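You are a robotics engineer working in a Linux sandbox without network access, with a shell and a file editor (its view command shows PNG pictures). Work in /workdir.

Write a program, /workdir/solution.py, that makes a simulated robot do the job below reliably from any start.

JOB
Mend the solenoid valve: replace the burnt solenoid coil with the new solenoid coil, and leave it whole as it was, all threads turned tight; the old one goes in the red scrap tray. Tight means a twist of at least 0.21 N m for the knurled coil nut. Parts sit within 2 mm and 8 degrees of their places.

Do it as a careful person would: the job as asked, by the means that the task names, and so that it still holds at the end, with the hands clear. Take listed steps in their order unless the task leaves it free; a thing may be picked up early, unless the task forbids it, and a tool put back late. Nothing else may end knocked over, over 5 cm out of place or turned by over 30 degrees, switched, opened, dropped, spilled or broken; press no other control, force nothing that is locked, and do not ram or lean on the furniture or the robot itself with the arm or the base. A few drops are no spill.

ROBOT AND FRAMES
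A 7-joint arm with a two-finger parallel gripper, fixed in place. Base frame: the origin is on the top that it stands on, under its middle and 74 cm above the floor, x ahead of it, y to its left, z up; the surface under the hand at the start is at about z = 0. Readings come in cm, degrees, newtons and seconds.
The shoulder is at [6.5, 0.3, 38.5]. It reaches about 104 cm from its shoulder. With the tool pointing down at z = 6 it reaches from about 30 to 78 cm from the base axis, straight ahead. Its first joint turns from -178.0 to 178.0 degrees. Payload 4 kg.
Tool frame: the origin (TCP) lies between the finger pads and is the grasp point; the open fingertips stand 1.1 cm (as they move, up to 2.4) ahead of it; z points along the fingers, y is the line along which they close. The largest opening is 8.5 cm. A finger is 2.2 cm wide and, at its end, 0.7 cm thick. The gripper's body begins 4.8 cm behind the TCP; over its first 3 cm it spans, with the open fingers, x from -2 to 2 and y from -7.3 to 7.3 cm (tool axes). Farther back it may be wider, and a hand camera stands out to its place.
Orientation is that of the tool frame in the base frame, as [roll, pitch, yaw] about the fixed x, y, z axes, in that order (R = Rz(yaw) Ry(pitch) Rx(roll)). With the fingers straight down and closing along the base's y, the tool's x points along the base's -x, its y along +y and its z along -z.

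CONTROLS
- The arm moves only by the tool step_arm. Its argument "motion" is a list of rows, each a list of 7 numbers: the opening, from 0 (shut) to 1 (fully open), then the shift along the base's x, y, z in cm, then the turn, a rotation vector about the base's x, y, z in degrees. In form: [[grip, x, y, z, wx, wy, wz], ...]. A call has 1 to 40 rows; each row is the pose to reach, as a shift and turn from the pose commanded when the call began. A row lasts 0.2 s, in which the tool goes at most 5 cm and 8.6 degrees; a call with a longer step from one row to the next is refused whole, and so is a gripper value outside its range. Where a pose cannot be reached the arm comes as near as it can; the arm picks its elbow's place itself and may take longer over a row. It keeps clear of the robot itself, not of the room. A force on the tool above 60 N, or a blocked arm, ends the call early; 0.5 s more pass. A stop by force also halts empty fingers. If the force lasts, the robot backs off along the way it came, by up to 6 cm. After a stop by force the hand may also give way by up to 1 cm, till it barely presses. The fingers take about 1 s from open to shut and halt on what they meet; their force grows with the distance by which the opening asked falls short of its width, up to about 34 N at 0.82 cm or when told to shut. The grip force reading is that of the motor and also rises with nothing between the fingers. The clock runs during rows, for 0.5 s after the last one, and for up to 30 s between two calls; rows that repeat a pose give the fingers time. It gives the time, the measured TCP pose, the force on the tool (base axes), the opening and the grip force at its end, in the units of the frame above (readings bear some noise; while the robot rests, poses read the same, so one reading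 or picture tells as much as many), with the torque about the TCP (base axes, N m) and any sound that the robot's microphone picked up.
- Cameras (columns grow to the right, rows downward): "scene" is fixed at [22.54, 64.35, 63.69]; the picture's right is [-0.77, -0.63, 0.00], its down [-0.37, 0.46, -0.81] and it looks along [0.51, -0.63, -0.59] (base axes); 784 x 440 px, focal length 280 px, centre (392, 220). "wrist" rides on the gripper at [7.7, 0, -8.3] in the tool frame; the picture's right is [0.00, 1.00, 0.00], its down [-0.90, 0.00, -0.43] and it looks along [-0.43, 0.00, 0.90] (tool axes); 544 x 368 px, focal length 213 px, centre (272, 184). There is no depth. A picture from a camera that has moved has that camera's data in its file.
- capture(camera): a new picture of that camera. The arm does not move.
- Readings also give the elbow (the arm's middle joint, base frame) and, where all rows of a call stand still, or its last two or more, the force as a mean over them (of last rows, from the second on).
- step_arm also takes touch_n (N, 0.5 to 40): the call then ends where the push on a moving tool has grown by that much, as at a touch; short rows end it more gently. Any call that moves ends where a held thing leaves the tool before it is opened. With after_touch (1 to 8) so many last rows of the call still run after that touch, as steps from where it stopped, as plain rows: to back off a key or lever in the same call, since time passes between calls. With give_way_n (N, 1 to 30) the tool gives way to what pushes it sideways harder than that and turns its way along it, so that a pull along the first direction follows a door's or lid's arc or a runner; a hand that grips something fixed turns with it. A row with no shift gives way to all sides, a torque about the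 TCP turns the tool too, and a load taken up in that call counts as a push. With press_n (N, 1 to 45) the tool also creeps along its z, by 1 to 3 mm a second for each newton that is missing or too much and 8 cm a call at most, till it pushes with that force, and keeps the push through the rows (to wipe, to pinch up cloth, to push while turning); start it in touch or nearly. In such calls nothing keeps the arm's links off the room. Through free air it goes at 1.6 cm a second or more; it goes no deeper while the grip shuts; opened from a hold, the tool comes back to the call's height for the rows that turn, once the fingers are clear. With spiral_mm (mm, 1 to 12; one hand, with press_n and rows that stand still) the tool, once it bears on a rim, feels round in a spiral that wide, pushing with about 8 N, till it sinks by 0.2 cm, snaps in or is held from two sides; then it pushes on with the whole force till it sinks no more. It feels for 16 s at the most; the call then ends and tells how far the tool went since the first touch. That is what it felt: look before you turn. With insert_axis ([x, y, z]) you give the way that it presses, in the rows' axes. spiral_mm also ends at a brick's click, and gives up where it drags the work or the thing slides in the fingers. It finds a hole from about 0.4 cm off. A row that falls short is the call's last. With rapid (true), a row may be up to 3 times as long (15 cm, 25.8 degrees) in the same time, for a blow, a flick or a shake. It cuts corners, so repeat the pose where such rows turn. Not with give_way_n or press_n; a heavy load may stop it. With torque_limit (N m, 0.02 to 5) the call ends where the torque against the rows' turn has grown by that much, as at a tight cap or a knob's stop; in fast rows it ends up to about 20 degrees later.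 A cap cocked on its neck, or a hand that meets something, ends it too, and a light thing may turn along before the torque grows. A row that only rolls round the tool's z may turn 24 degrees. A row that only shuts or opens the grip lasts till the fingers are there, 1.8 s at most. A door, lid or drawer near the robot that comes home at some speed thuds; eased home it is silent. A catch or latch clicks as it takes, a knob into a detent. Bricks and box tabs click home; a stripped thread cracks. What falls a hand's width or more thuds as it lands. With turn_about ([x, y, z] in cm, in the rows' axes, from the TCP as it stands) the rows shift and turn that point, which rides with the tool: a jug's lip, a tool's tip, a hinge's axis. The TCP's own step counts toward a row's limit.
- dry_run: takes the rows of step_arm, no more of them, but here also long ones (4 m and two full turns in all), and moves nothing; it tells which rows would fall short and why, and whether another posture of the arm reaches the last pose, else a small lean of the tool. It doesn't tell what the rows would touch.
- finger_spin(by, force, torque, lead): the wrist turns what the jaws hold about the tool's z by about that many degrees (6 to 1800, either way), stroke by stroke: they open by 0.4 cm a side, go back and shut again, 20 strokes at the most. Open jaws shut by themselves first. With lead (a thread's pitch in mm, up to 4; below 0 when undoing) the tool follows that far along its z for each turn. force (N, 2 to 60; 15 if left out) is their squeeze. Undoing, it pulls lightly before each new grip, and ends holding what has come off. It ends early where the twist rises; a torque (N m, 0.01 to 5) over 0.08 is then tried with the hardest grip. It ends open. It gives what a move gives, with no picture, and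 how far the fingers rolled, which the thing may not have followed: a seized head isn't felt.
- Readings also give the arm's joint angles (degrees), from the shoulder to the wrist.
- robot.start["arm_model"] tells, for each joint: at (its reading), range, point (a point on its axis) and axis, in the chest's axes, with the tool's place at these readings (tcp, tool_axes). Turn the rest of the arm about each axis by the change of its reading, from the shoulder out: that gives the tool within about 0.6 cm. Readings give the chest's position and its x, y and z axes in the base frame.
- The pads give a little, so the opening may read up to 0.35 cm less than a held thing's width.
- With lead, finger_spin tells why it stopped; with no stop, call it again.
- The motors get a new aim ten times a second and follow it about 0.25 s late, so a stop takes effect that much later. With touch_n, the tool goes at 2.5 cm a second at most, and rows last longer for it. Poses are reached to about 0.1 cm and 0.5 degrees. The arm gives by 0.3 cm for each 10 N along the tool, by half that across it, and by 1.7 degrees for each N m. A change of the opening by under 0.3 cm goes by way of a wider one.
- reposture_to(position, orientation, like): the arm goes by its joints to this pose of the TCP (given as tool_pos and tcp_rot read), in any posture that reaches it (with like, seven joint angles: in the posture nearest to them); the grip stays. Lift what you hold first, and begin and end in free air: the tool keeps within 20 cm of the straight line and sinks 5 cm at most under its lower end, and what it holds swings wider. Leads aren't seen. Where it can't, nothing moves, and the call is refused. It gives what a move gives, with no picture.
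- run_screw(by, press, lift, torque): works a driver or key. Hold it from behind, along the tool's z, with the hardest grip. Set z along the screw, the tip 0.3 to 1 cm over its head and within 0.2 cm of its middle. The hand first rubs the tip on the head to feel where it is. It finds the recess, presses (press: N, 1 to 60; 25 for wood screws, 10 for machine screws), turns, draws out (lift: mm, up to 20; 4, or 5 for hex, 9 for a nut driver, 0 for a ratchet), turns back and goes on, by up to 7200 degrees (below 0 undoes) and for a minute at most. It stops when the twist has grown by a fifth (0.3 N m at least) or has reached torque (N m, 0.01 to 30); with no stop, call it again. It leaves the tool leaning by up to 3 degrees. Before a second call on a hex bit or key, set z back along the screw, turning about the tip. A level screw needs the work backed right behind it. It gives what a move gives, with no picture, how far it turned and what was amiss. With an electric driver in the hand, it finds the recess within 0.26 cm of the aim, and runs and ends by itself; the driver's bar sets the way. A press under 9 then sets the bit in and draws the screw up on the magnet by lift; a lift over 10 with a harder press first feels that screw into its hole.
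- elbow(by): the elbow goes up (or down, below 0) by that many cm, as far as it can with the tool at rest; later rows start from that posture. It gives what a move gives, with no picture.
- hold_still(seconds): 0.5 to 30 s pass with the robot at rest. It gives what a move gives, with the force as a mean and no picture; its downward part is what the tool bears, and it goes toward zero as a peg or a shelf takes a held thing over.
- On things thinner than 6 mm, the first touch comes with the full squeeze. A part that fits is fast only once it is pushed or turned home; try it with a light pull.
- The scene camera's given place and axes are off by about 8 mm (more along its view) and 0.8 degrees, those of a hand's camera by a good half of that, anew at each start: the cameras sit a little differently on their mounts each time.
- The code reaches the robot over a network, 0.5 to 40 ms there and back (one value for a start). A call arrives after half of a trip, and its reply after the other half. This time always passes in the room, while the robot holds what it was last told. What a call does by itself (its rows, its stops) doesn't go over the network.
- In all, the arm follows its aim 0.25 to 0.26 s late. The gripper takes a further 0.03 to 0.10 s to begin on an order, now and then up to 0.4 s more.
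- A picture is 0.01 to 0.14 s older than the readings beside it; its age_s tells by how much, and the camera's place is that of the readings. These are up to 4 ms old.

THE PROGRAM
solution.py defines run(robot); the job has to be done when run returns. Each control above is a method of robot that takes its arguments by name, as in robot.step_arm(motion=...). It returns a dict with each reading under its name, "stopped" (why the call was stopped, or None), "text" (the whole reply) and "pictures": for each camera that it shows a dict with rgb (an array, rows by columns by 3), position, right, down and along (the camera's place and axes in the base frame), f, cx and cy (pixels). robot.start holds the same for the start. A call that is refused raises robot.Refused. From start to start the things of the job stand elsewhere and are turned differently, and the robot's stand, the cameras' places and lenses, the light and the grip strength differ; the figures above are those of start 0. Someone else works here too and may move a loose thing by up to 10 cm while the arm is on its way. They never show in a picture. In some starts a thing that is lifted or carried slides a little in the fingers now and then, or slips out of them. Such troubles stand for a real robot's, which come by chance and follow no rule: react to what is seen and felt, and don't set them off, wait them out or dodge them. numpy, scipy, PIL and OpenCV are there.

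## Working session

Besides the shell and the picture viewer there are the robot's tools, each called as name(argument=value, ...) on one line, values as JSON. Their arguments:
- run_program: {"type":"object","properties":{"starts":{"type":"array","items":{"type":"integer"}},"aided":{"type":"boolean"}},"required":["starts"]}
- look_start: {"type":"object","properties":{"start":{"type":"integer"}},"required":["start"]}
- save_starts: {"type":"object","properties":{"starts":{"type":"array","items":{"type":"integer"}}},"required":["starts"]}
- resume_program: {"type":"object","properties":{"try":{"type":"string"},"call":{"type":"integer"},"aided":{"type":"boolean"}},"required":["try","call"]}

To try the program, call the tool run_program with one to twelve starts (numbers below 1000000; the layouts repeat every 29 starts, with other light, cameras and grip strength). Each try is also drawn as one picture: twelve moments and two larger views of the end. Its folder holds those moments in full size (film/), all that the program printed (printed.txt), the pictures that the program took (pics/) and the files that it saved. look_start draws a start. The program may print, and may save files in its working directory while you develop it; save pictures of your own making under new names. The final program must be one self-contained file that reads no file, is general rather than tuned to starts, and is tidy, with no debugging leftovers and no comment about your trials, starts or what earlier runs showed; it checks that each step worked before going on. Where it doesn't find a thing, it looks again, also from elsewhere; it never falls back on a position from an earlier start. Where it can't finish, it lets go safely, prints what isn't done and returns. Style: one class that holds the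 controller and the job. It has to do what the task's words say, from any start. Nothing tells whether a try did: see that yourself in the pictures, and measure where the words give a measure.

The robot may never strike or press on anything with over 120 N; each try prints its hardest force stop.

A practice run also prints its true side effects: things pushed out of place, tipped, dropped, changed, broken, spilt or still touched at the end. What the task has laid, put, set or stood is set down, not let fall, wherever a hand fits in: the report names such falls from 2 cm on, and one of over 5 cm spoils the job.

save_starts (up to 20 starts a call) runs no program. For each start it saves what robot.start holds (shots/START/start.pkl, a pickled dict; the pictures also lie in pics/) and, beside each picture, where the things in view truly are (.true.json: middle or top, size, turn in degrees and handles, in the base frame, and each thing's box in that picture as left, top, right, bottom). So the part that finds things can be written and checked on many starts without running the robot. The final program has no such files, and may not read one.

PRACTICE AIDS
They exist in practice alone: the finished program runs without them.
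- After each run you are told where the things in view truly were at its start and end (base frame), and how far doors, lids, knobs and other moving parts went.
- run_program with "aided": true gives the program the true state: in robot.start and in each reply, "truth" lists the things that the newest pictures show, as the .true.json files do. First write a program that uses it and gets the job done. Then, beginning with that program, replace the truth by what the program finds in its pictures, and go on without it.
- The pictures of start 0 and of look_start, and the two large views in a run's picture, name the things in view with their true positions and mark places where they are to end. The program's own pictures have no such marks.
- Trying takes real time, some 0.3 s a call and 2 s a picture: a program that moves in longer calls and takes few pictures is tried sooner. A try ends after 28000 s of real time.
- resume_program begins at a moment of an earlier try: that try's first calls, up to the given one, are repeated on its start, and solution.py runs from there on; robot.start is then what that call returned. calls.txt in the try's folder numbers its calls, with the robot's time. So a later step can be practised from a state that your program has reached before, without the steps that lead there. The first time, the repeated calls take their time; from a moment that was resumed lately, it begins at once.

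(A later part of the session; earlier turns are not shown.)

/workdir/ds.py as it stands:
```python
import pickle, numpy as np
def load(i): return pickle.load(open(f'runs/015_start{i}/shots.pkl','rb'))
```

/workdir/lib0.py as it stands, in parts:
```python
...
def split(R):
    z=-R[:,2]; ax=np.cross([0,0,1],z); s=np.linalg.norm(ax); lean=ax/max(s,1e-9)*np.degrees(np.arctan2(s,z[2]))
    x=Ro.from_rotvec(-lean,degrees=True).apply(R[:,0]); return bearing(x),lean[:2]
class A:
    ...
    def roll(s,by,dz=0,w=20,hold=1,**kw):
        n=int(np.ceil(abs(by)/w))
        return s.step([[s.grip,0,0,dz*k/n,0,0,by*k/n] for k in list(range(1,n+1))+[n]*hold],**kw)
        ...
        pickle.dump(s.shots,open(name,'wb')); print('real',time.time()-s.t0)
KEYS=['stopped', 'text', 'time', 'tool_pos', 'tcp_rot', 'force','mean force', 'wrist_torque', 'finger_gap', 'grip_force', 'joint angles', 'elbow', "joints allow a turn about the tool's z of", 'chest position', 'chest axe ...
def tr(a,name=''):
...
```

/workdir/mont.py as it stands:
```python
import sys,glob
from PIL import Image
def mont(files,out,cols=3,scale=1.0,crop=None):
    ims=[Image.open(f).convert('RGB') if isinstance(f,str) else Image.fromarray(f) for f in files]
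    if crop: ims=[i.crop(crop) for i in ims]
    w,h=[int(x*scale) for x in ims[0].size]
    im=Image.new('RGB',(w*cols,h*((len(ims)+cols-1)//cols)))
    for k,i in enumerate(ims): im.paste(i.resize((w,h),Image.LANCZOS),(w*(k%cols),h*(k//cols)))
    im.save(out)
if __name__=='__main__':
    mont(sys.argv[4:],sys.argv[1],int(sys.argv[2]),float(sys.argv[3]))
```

View /workdir/v/a.png

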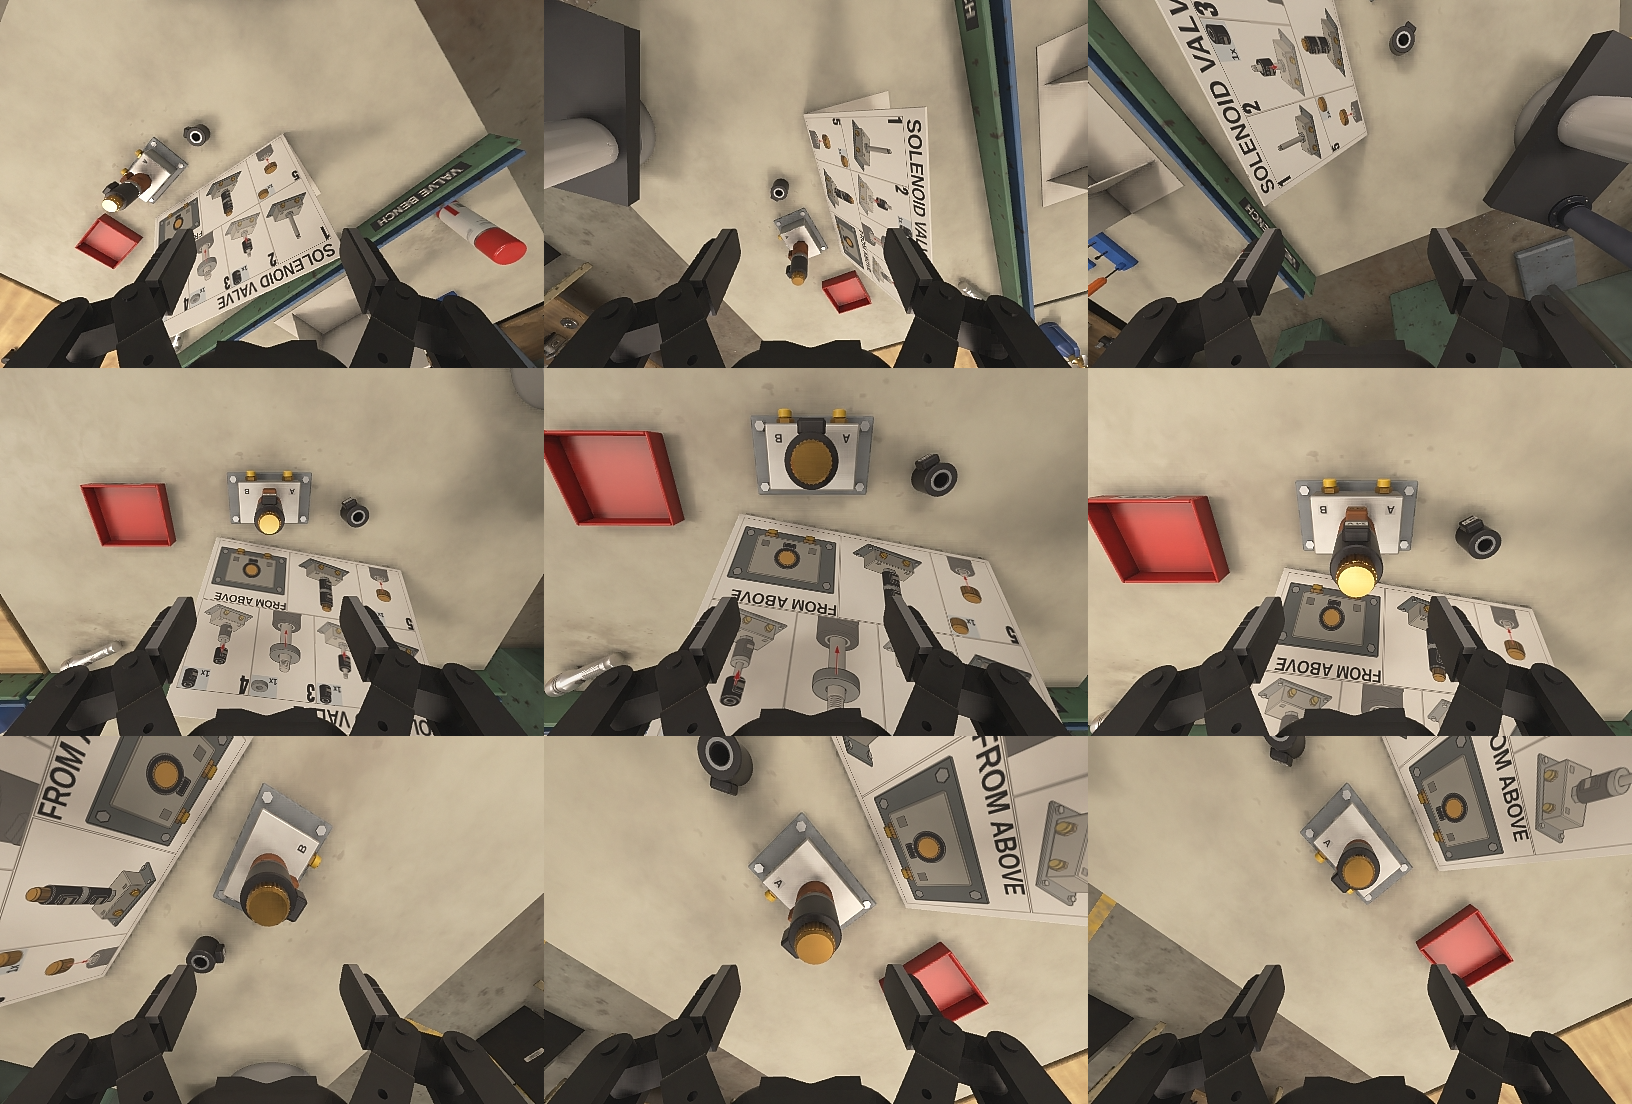

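```bash
cd /workdir; python -c "
from ds import *
from mont import mont
s=load(6)
mont([s[k]['pic']['rgb'] for k in (10,13,14,16,20,22,26,28,31,32,33,34)],'v/a.png',3,1.0)
mont([s[k]['pic']['rgb'] for k in (35,38,39,40,42,43,47,49,56,58,61,64)],'v/b.png',3,1.0)
"
```

```text
(no output)
```

View /workdir/v/a.png

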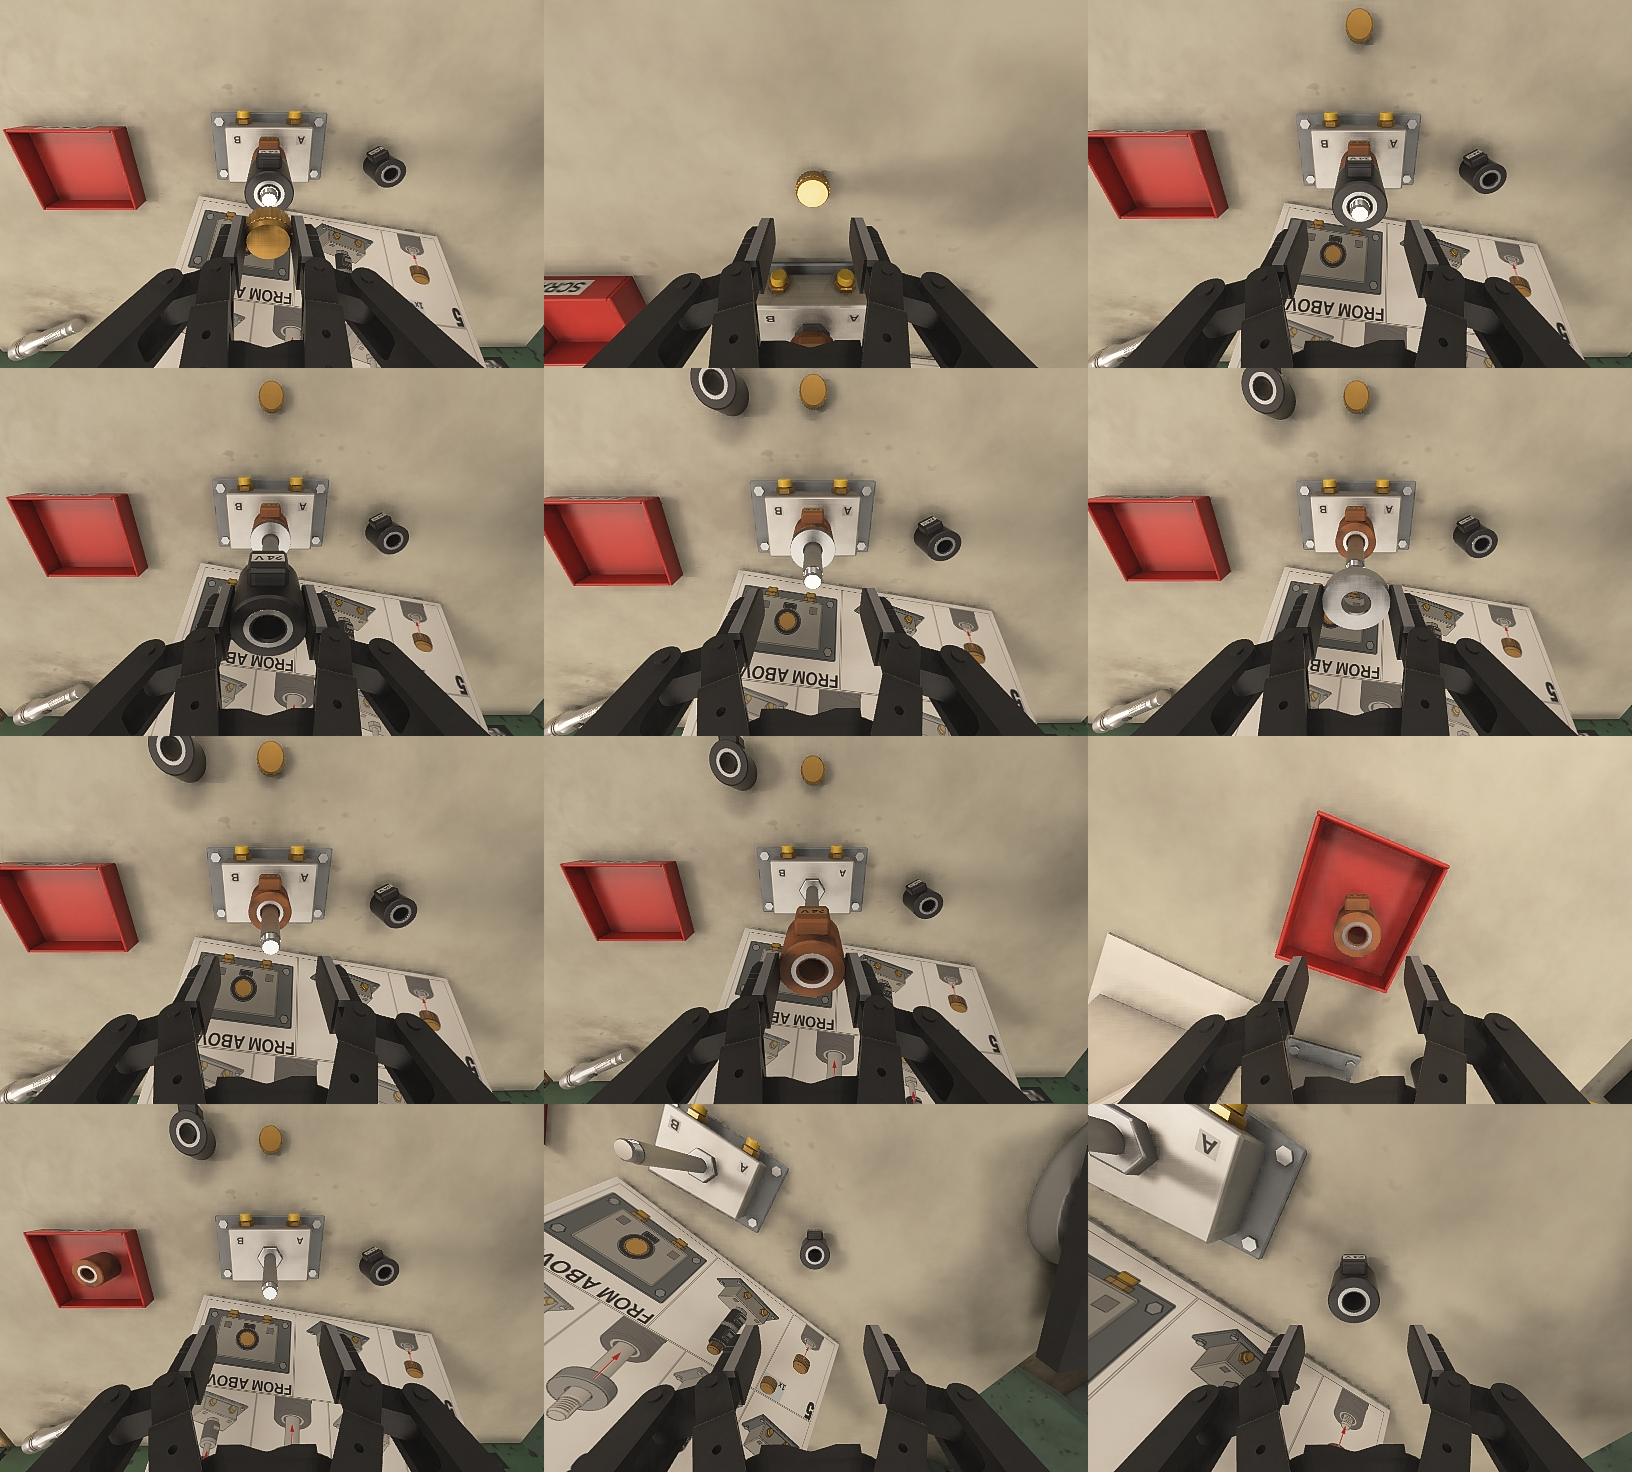

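View /workdir/v/b.png

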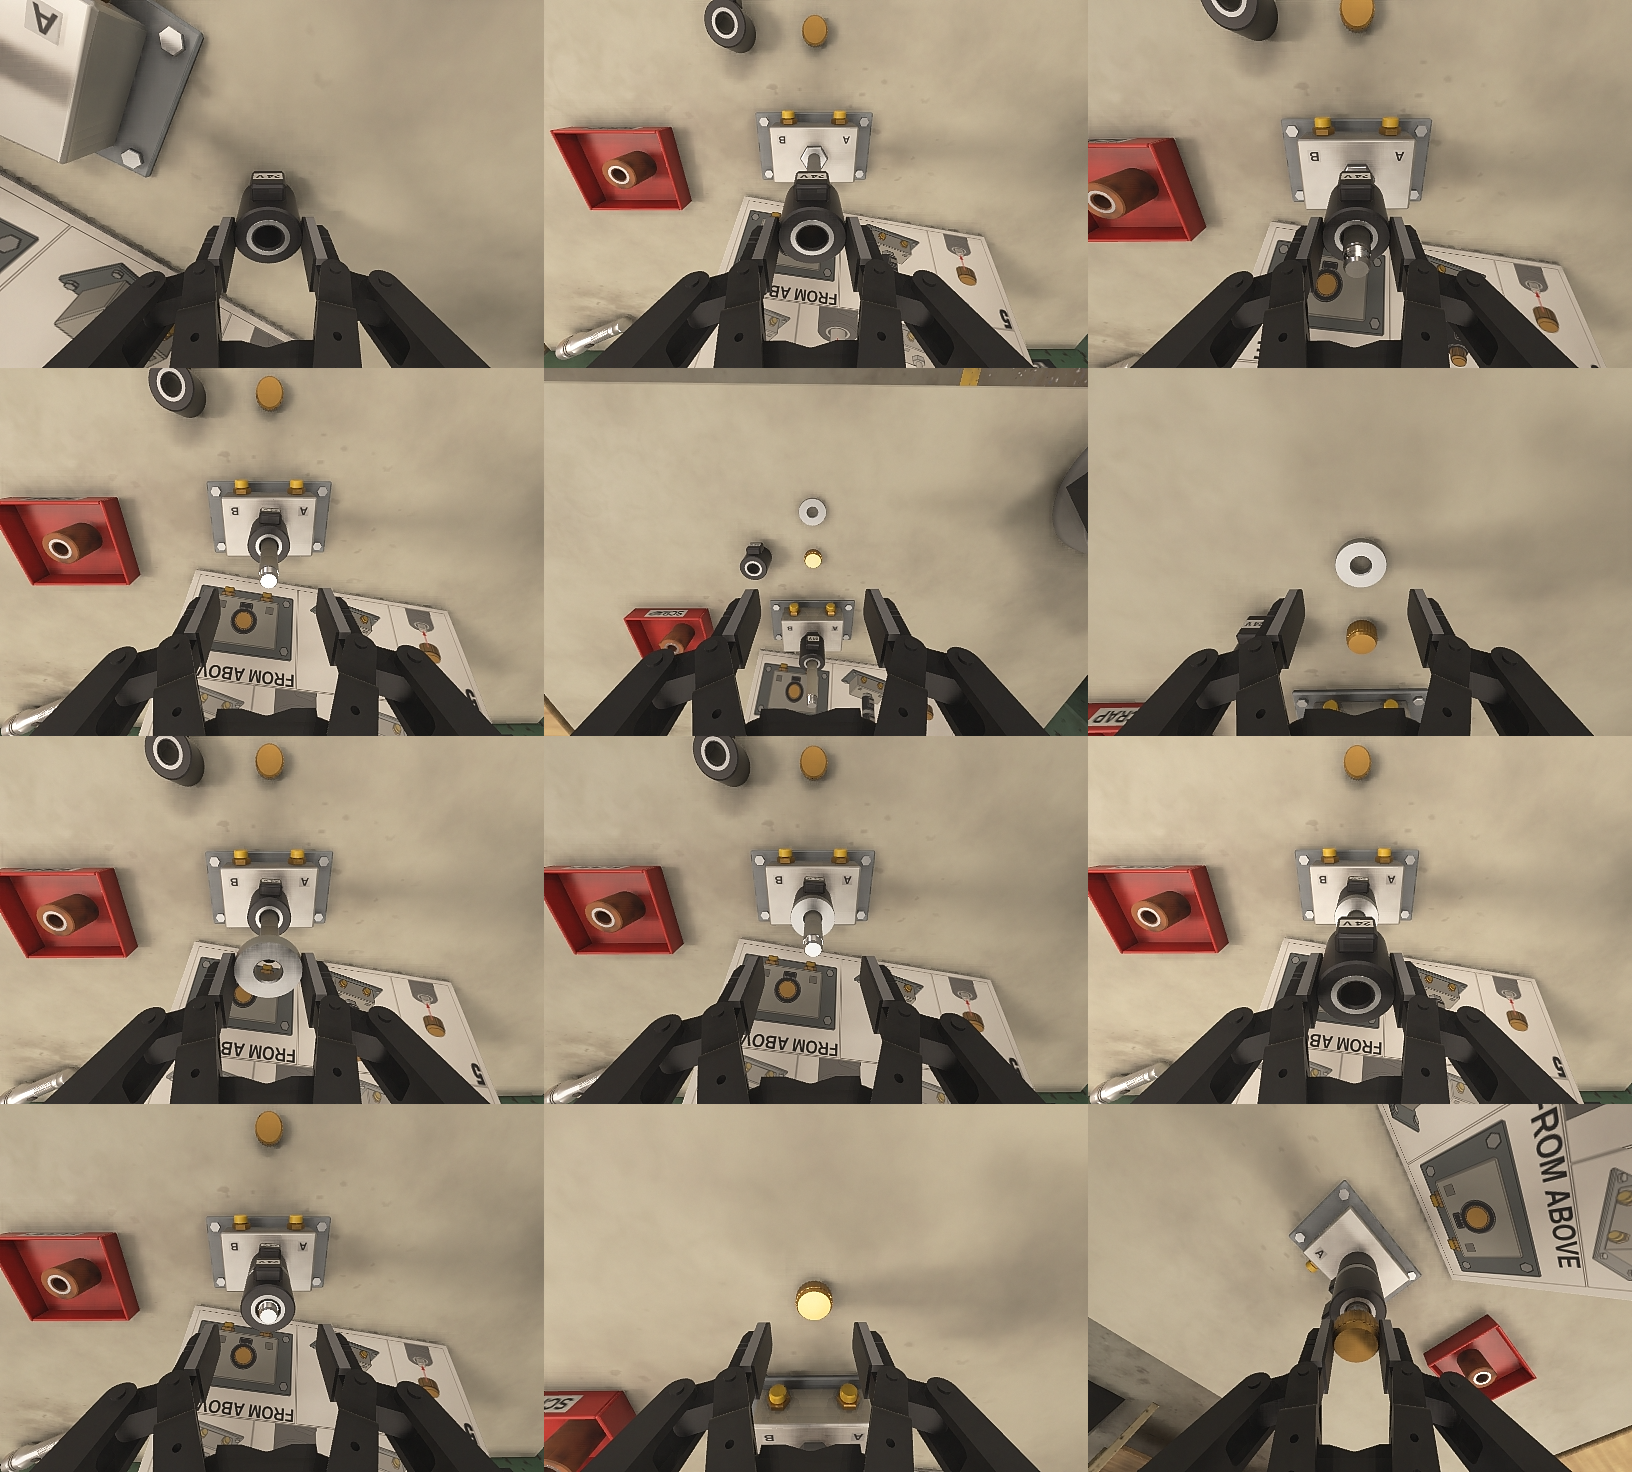

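```bash
cd /workdir; python -c "
from ds import *
from mont import mont
import pickle,cv2
s=load(6)
q=pickle.load(open('runs/003_start4/shots.pkl','rb'))
print(len(q))
mont([x['pic']['rgb'] for x in q],'v/b.png',4,0.6)
z=lambda k,x,y,w=180,h=135:cv2.resize(s[k]['pic']['rgb'][y:y+h,x:x+w],(720,540),interpolation=cv2.INTER_CUBIC)
mont([z(34,0,0,240,180),z(16,180,160),z(39,170,100,200,150),z(61,190,230)],'v/a.png',2,1.0)
"
```

```text
9
```

View /workdir/v/a.png

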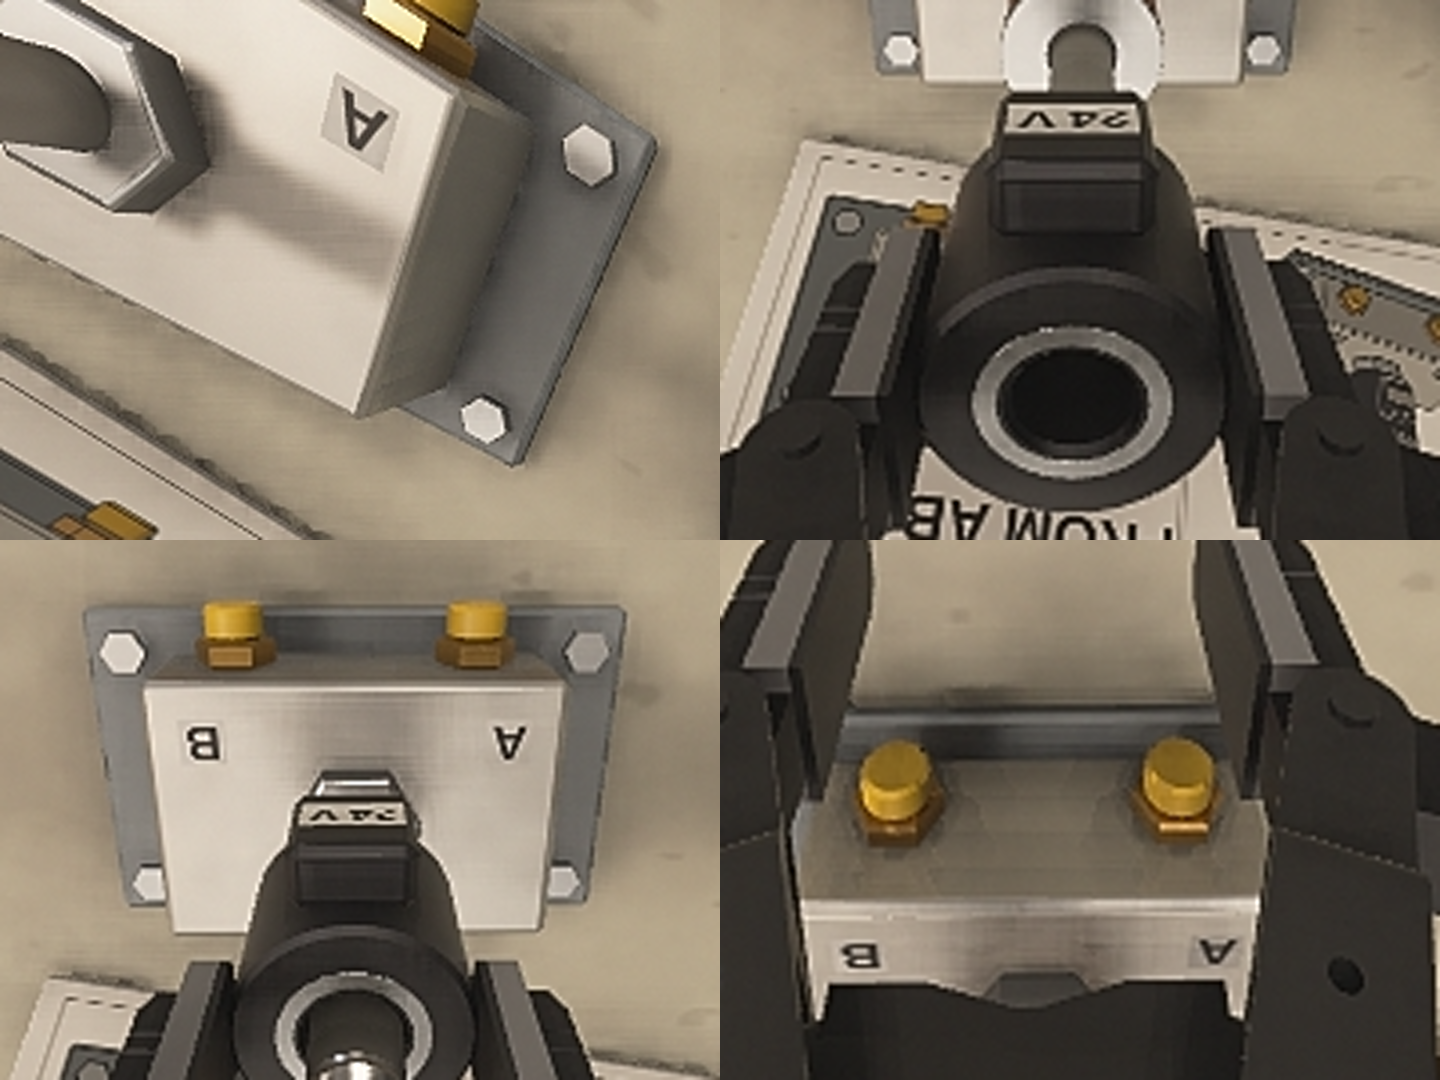

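View /workdir/v/b.png

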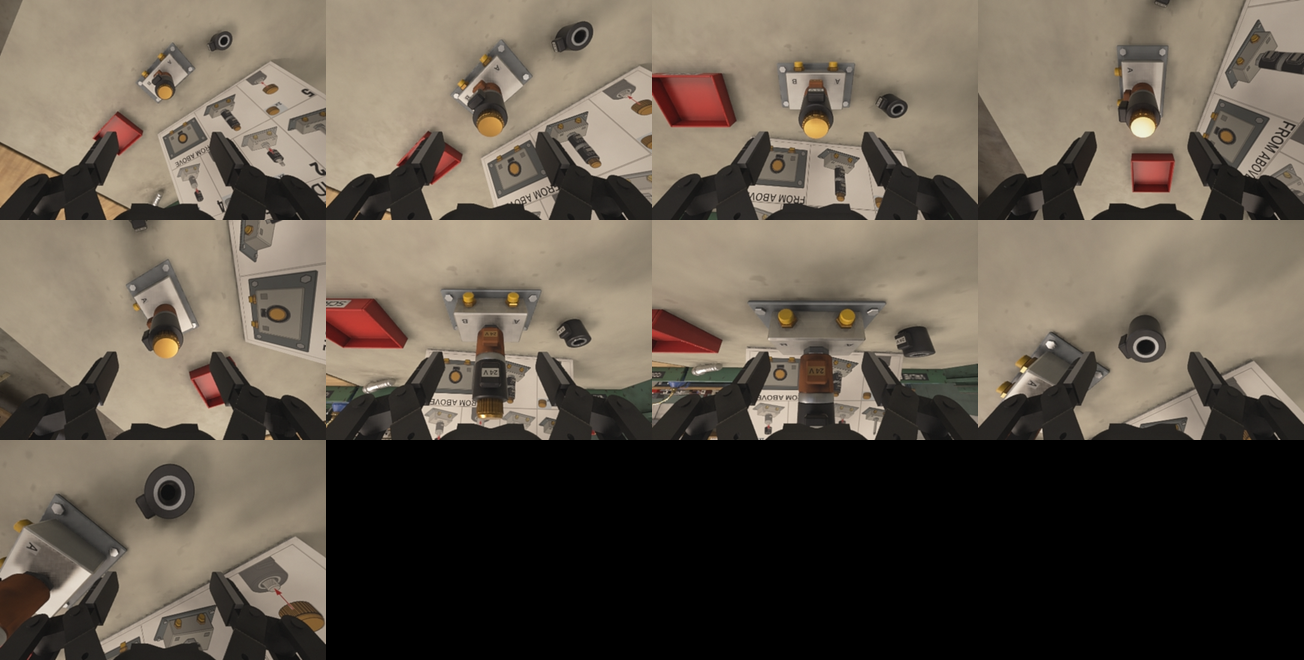

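```bash
cd /workdir; cat > vis.py <<'E'
from types import SimpleNamespace as Bag
import cv2
import numpy as np
from scipy.optimize import least_squares
from scipy.spatial.transform import Rotation

UP = np.array([0.0, 0.0, 1.0])
def wrap(a): return (a + 180) % 360 - 180
def heading(a): return np.array([np.cos(np.radians(a)), np.sin(np.radians(a)), 0.0])
def bearing(p): return float(np.degrees(np.arctan2(p[1], p[0])))
def turn(v): return Rotation.from_rotvec(v, degrees=True).as_matrix()
def unit(v): return v / np.maximum(np.linalg.norm(v, axis=-1, keepdims=True), 1e-9)
def place(at=(0, 0, 0), rot=np.eye(3)):
    pose = np.eye(4); pose[:3, :3], pose[:3, 3] = rot, at
    return pose
def carry(pose, pts): return pts @ pose[:3, :3].T + pose[:3, 3]
def nudge(pose, d): return place(pose[:3, 3] + d[:3], turn(d[3:]) @ pose[:3, :3])

def disc(r, n=24, x=0.0, y=0.0):
    a = np.arange(n) * 2 * np.pi / n
    return np.c_[x + r * np.cos(a), y + r * np.sin(a)]
def rect(x0, x1, y0, y1): return np.array([[x0, y0], [x1, y0], [x1, y1], [x0, y1]], float)

def prism(outline, z0, z1, tone, step=0.35, pose=np.eye(4), edges=True):
    a, b = outline, np.roll(outline, -1, 0)
    n = len(a)
    along = np.c_[unit(b - a), np.zeros(n)]
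    out = np.cross(along, UP)
    length = np.linalg.norm(b - a, axis=1)
    count = np.maximum(1, np.round(length / step + 0.013)).astype(int)
    side = np.repeat(np.arange(n), count)
    rim = a[side] + (b - a)[side] * np.concatenate([(np.arange(k) + .5) / k for k in count])[:, None]
    layers = int(round((z1 - z0) / step + 0.013))
    heights = z0 + (z1 - z0) * (np.arange(layers) + .5) / max(layers, 1)
    offsets = (out[:, :2] * a).sum(1)
    grid = np.stack(np.meshgrid(*[np.arange(lo + step / 2, hi, step) for lo, hi in zip(a.min(0), a.max(0))]), -1).reshape(-1, 2)
    grid = grid[(grid @ out[:, :2].T < offsets).all(1)]
    E, S = [], []
    def at(xy, z): return np.c_[xy, np.full(len(xy), z)]
    def same(v, k): return np.tile(v, (k, 1))
    for z, cap in ((z1, UP), (z0, -UP)):
        S.append(np.c_[at(grid, z), same(cap * step ** 2, len(grid))])
        E.append(np.c_[at(rim, z), along[side], out[side] if layers else same(cap, len(rim)), same(cap, len(rim)), np.zeros(len(rim))])
    for z in heights:
        S.append(np.c_[at(rim, z), out[side] * (length / count)[side, None] * (z1 - z0) / layers])
        E.append(np.c_[at(a, z), same(UP, n), out, np.roll(out, 1, 0), np.full(n, n > 8)])
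    E, S = np.vstack(E), np.vstack(S)
    if not edges: E = E[:0]
    solid = Bag(edge=E[:, :3], along=E[:, 3:6], left=E[:, 6:9], right=E[:, 9:12], smooth=E[:, 12] > 0,
                spot=S[:, :3], area=S[:, 3:], tone=np.full(len(S), tone),
                normal=np.vstack([out, UP, -UP]), offset=np.r_[offsets, z1, -z0], faces=np.array([n + 2]))
    return moved(solid, pose)

def moved(m, pose):
    R = pose[:3, :3].T
    return Bag(edge=carry(pose, m.edge), along=m.along @ R, left=m.left @ R, right=m.right @ R, smooth=m.smooth,
               spot=carry(pose, m.spot), area=m.area @ R, tone=m.tone,
               normal=m.normal @ R, offset=m.offset + m.normal @ R @ pose[:3, 3], faces=m.faces)
def join(*ms): return Bag(**{k: np.concatenate([vars(m)[k] for m in ms]) for k in vars(ms[0])})

def hidden(m, pts, eye):
    gap = (pts @ m.normal.T - m.offset).astype(np.float32)
    far = (eye @ m.normal.T - m.offset).astype(np.float32)
    first = np.cumsum(m.faces) - m.faces
    with np.errstate(divide='ignore', invalid='ignore'):
        t = gap / (gap - far)
    enter = np.maximum.reduceat(np.where(gap > 0, np.where(far > 0, 2, t), 0), first, axis=1)
    leave = np.minimum.reduceat(np.where((gap <= 0) & (far > 0), t, 1), first, axis=1)
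    return (enter < leave).any(1)

def project(view, pts, cam=None):
    cam = view.cam if cam is None else cam
    q = (pts - cam[:3, 3]) @ cam[:3, :3]
    return view.centre + view.f * q[..., :2] / np.maximum(q[..., 2:], 0.1)
def back(view, px, z):
    ray = np.concatenate([(px - view.centre) / view.f, np.ones_like(px[..., :1])], -1) @ view.cam[:3, :3].T
    return view.cam[:3, 3] + ray * (z - view.cam[2, 3]) / np.minimum(ray[..., 2:], -1e-3)
def sample(img, px):
    px = np.asarray(px, np.float32)
    return cv2.remap(img, px.reshape(len(px), -1, 2), None, cv2.INTER_LINEAR, borderValue=0).reshape(px.shape[:-1] + img.shape[2:])

def visible_edges(view, m, pose, others=None):
    eye = carry(np.linalg.inv(pose), view.cam[:3, 3])
    l, r = (((eye - m.edge) * n).sum(1) > 0 for n in (m.left, m.right))
    k = np.flatnonzero(np.where(m.smooth, l != r, l | r))
    k = k[~hidden(m, m.edge[k] + 0.01 * (m.left[k] + m.right[k]), eye)]
    P = carry(pose, m.edge[k])
    px = project(view, P)
    t = unit(project(view, carry(pose, m.edge[k] + 0.01 * m.along[k])) - px)
    ok = sample(view.free, px) > 0.99
    if others is not None: ok &= ~hidden(others, P + 0.05 * UP, view.cam[:3, 3])
    return k[ok], px[ok], t[ok] @ [[0, 1], [-1, 0]]

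def trace(view, px, n, reach):
    s = np.arange(-reach - 1, reach + 1.1, 0.5)
    prof = sample(view.img, px[:, None] + s[:, None] * n[:, None])
    g = np.linalg.norm(prof[:, 2:] - prof[:, :-2], axis=2)
    s = s[2:-2]
    a, b, c = g[:, :-2], g[:, 1:-1], g[:, 2:]
    worth = np.where((b >= a) & (b > c), b, 0) * np.exp(-2 * (s / reach) ** 2)
    j = worth.argmax(1); i = np.arange(len(j))
    a, b, c = a[i, j], b[i, j], c[i, j]
    off = s[j] + 0.25 * (a - c) / np.minimum(a - 2 * b + c, -1e-6)
    weight = np.where(worth[i, j] > 0, np.clip(b / 30 - 0.15, 0, 1), 0)
    return px + np.clip(off, -reach, reach)[:, None] * n, weight

def finger_mask(shape):
    free = np.ones(shape, np.float32)
    return free
def make_view(pic, fix=np.eye(4), gap=8.5):
    given = place(pic['position'], np.array([pic['right'], pic['down'], pic['along']]).T)
    v = Bag(given=given, cam=given @ fix, f=pic['f'], centre=np.array([pic['cx'], pic['cy']]) - 0.5, rgb=pic['rgb'],
            img=cv2.GaussianBlur(pic['rgb'].astype(np.float32), (0, 0), 0.6))
    v.free = np.ones(v.img.shape[:2], np.float32)
    v.free[:3] = v.free[-3:] = v.free[:, :3] = v.free[:, -3:] = 0
    g = gap * 6.7
    for s in (-1, 1):
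        poly = np.array([[g - 4, 212], [g + 28, 212], [g + 45, 255], [g + 100, 262], [g + 230, 368], [0, 368], [0, 335], [g + 2, 335]]) * [s, 1] + [272, 0]
        cv2.fillPoly(v.free, [poly.astype(np.int32)], 0)
    return v

DARK, STEEL, BRASS, BURNT, PLATE, RED = range(6)
D0 = dict(px=5., py=8., pz=0.6, bx=3.6, by=5.8, bz=4.5, hr=1.9, ox=3.8, oy=6.9, orr=0.65, oz=1.0, ty=3.2, tz=2.5, tl=5.6, tr=0.75,
          sr=0.75, sz=15.9, cr=2.1, ro=1.25, ri=0.85, lx=3.1, ly=1.0, l0=0.9, l1=3.3, nr=1.5, nh=1.7, wr=2.1, wi=0.85, ch=4.3, wh=0.9)
def models(**kw):
    d = Bag(**{**D0, **kw})
    def coil(tone):
        return join(prism(disc(d.cr), 0, d.ch, tone), prism(rect(1.8, d.lx, -d.ly, d.ly), d.l0, d.l1, tone),
                    prism(disc(d.ro), d.ch - .01, d.ch + .02, STEEL, .2), prism(disc(d.ri), d.ch, d.ch + .04, DARK, .2))
    nut = prism(disc(d.nr), 0, d.nh, BRASS, .25)
    spacer = join(prism(disc(d.wr), 0, d.wh, STEEL), prism(disc(d.wi), d.wh, d.wh + .02, -1, .2))
    body = join(prism(rect(-d.px, d.px, -d.py, d.py), 0, d.pz, PLATE, .6), prism(rect(-d.bx, d.bx, -d.by, d.by), d.pz, d.bz, STEEL, .6),
                prism(disc(d.hr, 6), d.bz, 5.5, STEEL, .6, edges=False), prism(disc(d.sr), 5.5, d.sz, STEEL, .5),
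                *[prism(disc(d.orr, 12, x, y), d.oz - .1, d.oz, STEEL, .4) for x in (-d.ox, d.ox) for y in (-d.oy, d.oy)],
                *[prism(disc(d.tr, 12), d.bx, d.tl, BRASS, .4, place([0, y, d.tz], turn([0, 90, 0]))) for y in (-d.ty, d.ty)])
    m = Bag(coil=coil(DARK), burnt=coil(BURNT), nut=nut, spacer=spacer, body=body)
    m.valve = join(body, *[moved(p, place(z * UP)) for p, z in ((m.burnt, 5.5), (spacer, 9.8), (m.coil, 10.7), (nut, 15.0))])
    return m
def draw(view, items, box=None, zoom=4):
    P = np.vstack([visible_edges(view, m, pose)[1] for m, pose in items])
    if box is None:
        c = (P.min(0) + P.max(0)) / 2; h = (P.max(0) - P.min(0)).max() / 2 + 8
        box = (c[0] - h, c[1] - h, 2 * h)
    s = 500 / box[2]
    M = np.array([[s, 0, -box[0] * s], [0, s, -box[1] * s]])
    im = cv2.warpAffine(view.rgb, M, (500, 500), flags=cv2.INTER_CUBIC)
    for p in P @ M[:, :2].T + M[:, 2]: cv2.circle(im, tuple(np.round(p).astype(int)), 1, (0, 255, 0), -1)
    return im
E
cat >> ds.py <<'E'
from vis import *
np.set_printoptions(precision=2, suppress=True, linewidth=200)
STARTS=(0,1,2,3,5,6,7,8,9,10,11,12)
def valve_truth(s):
    for x in s:
        for t in x['truth'] or []:
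            if 'nut' in t['name']: return place([*t['centre'][:2],0],turn([0,0,t['yaw']-90]))
E
python -c "
from ds import *
from mont import mont
s=load(6); V=valve_truth(s); M=models()
print(len(M.valve.edge),len(M.valve.spot),len(M.valve.normal),len(M.coil.edge),len(M.coil.spot))
ims=[draw(make_view(s[k]['pic'],gap=s[k]['gap']),[(M.valve if k<9 else M.body,V)]) for k in (4,5,6,7,32,33)]
mont(ims,'v/a.png',3)
"
```

```text
2820 6448 376 596 1338
```

View /workdir/v/a.png

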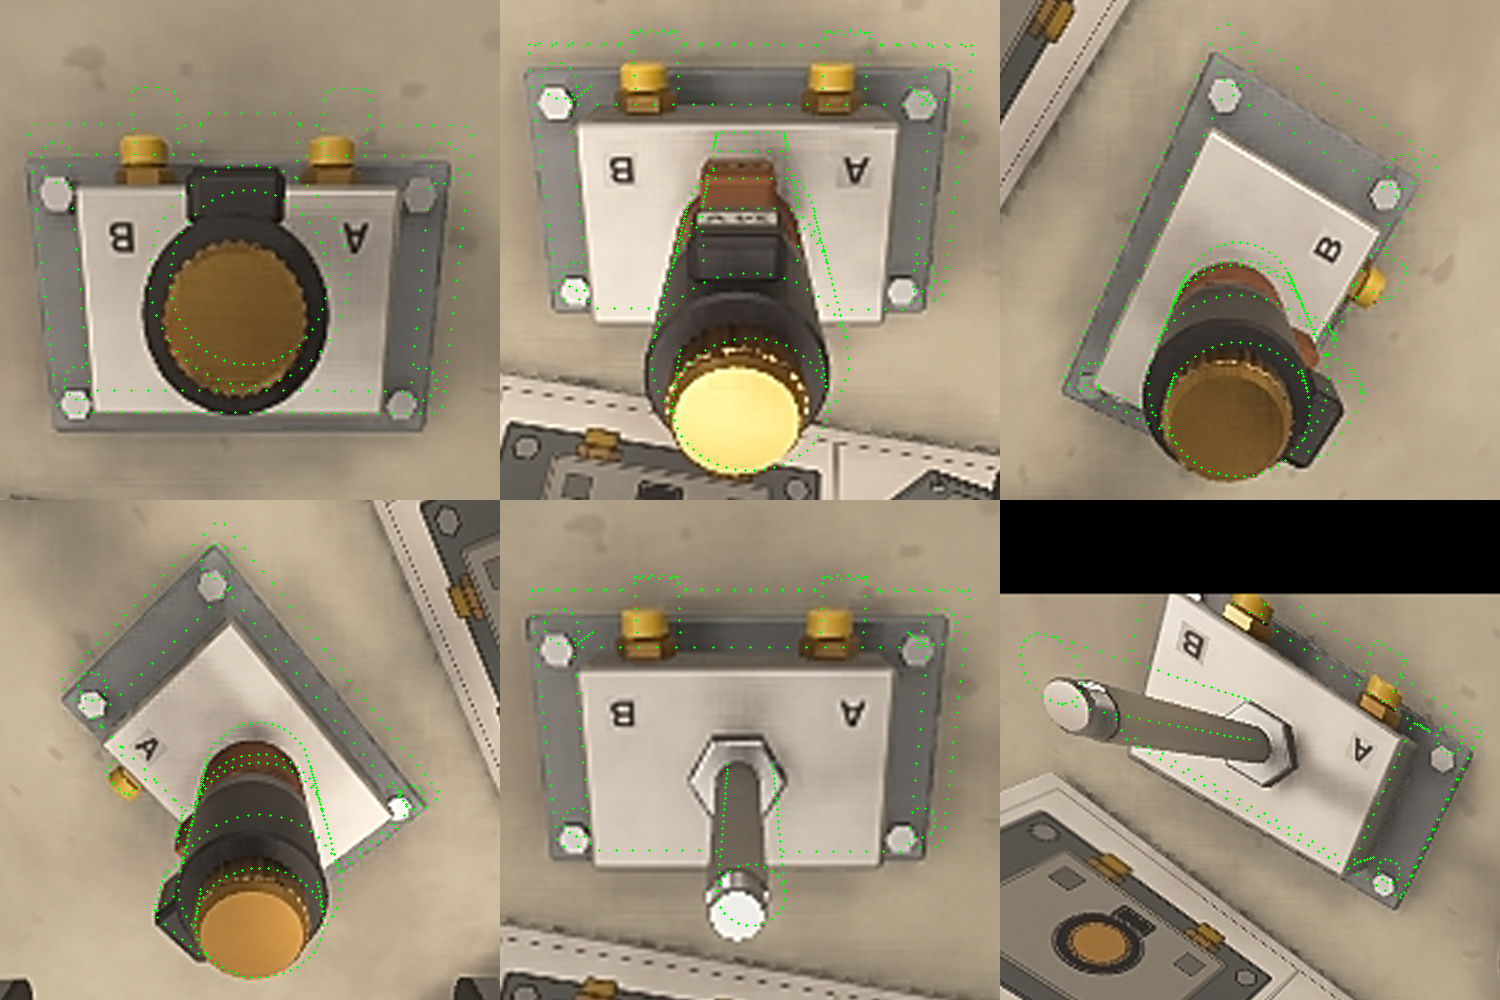

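```bash
cd /workdir; cat > ba.py <<'E'
from ds import *
import vis, json
from mont import mont
def edge_score(view,px,n,shifts):
    gx,gy=[cv2.Sobel(view.img,cv2.CV_32F,*k,scale=1/8) for k in ((1,0),(0,1))]
    q=px[None]+shifts[:,None]
    a,b=sample(gx,q),sample(gy,q)
    on=np.linalg.norm(a*n[:,:1]+b*n[:,1:],axis=2); off=np.linalg.norm(a*n[:,1:]-b*n[:,:1],axis=2)
    return ((on-off)/(on+off+10)).mean(1)
sh=np.stack(np.meshgrid(np.arange(-14,15),np.arange(-14,15)),-1).reshape(-1,2).astype(float)
D=dict(D0); data={}
for i in STARTS:
    s=load(i); V=valve_truth(s)
    L=[(make_view(x['pic'],gap=x['gap']),'valve') for x in s if x.get('tag')=='calib']+[(make_view(s[3]['pic']),'valve')]
    k=[j for j,x in enumerate(s) if x.get('tag')=='tray']
    if k and len(s)>k[0]+2: L+=[(make_view(s[j]['pic'],gap=s[j]['gap']),'body') for j in (k[0]+1,k[0]+2)]
    data[i]=Bag(L=L,V0=V,x=np.zeros(9))
keys='px py pz bx by bz ox oy orr oz ty tz tl tr sr sz cr lx ly l0 l1 nr nh'.split()
def pose(d,x): return nudge(d.V0,np.array([x[6],x[7],0,0,0,x[8]]))
for it in range(9):
    M=models(**D); dM={k:models(**{**D,k:D[k]+1e-4}) for k in keys}
    H=np.zeros((len(keys)+9*len(data),)*2); g=np.zeros(len(H)); tot=[]
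    for a,(i,d) in enumerate(data.items()):
        for v,name in d.L:
            m=vars(M)[name]; v.cam=v.given@nudge(np.eye(4),d.x[:6]); V=pose(d,d.x)
            k,px,n=visible_edges(v,m,V)
            if len(k)<50: continue
            if it==0: px=px+sh[edge_score(v,px[::2],n[::2],sh).argmax()]
            q,w=trace(v,px,n,4 if it<3 else 2)
            f=lambda x,P:((project(v,carry(pose(d,x),P),v.given@nudge(np.eye(4),x[:6]))-q)*n).sum(1)
            r=f(d.x,m.edge[k]); J=np.zeros((len(r),len(H)))
            for j in range(9): J[:,len(keys)+9*a+j]=(f(d.x+1e-4*np.eye(9)[j],m.edge[k])-r)/1e-4
            if it>1:
                for j,key in enumerate(keys):
                    e=vars(dM[key])[name].edge
                    if len(e)==len(m.edge): J[:,j]=(f(d.x,e[k])-r)/1e-4
            w=w/(1+(r/(8 if it==0 else 2 if it<3 else 0.7))**2); H+=J.T@(J*w[:,None]); g+=J.T@(w*r); tot.append(np.abs(r[w>0]))
        sl=slice(len(keys)+9*a,len(keys)+9*a+9); pw=np.array([4,4,4,4,4,4,3000,3000,30.])
        H[sl,sl]+=np.diag(pw); g[sl]+=pw*d.x
    H[:len(keys),:len(keys)]+=30*np.eye(len(keys))
    dx=-np.linalg.solve(H,g)
    for j,key in enumerate(keys): D[key]+=dx[j]
    for a,d in enumerate(data.values()): d.x+=dx[len(keys)+9*a:][:9]
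    print(it,np.median(np.concatenate(tot)))
print({k:round(float(D[k]),2) for k in keys})
for i,d in data.items(): print(i,d.x)
pickle.dump({i:(nudge(np.eye(4),d.x[:6]),pose(d,d.x)) for i,d in data.items()},open('fix.pkl','wb'))
d=data[6]; M=models(**D)
mont([draw(v,[(vars(M)[n],pose(d,d.x))]) for v,n in d.L[:4]+d.L[-2:]],'v/a.png',3)
E
time python ba.py
```

```text
0 1.8950249899244964
1 0.6317386478185549
2 0.5449748709797797
3 0.38699458166956135
4 0.3159861341118855
5 0.28588937222960387
6 0.2799982205033371
7 0.2778699100017605
8 0.27884425222873815
{'px': 5.02, 'py': 8.03, 'pz': 0.44, 'bx': 3.64, 'by': 5.36, 'bz': 4.32, 'ox': 3.8, 'oy': 6.8, 'orr': 0.6, 'oz': 1.08, 'ty': 3.31, 'tz': 2.25, 'tl': 5.31, 'tr': 0.73, 'sr': 0.74, 'sz': 15.78, 'cr': 2.08, 'lx': 3.02, 'ly': 1.05, 'l0': 1.34, 'l1': 3.24, 'nr': 1.49, 'nh': 1.33}
0 [ 0.04  0.52 -0.14 -0.18  0.01 -0.52  0.    0.09  0.04]
1 [ 0.28  0.15  0.05 -0.15 -0.17  0.21  0.02  0.    0.05]
2 [-0.3  -0.22  0.34  0.03  0.47  0.27  0.05 -0.03 -0.01]
3 [-0.09  0.49 -0.97 -0.43 -0.14  0.36  0.01  0.02 -0.07]
5 [-0.11 -0.29 -0.87 -0.24 -0.1  -0.3   0.06  0.04  0.08]
6 [ 0.11 -0.18 -0.85  0.64  0.5   0.22  0.06 -0.01 -0.04]
7 [-0.02 -0.03 -0.44 -0.18  0.17  0.3  -0.04  0.02 -0.05]
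8 [-0.14  0.02  0.25 -0.08 -0.07 -0.08  0.05  0.    0.03]
9 [ 0.02  0.11 -0.52  0.11  0.51  0.16  0.03  0.04  0.05]
10 [-0.58 -0.26  0.58  0.4   0.15 -0.47 -0.02  0.01 -0.03]
11 [ 0.07  0.11 -0.33  0.04 -0.19 -0.14 -0.03  0.07  0.01]
12 [ 0.29 -0.22  0.79  0.07  0.06 -0.16 -0.03  0.06  0.01]
real	0m10.176s
user	0m16.024s
sys	0m1.124s
```

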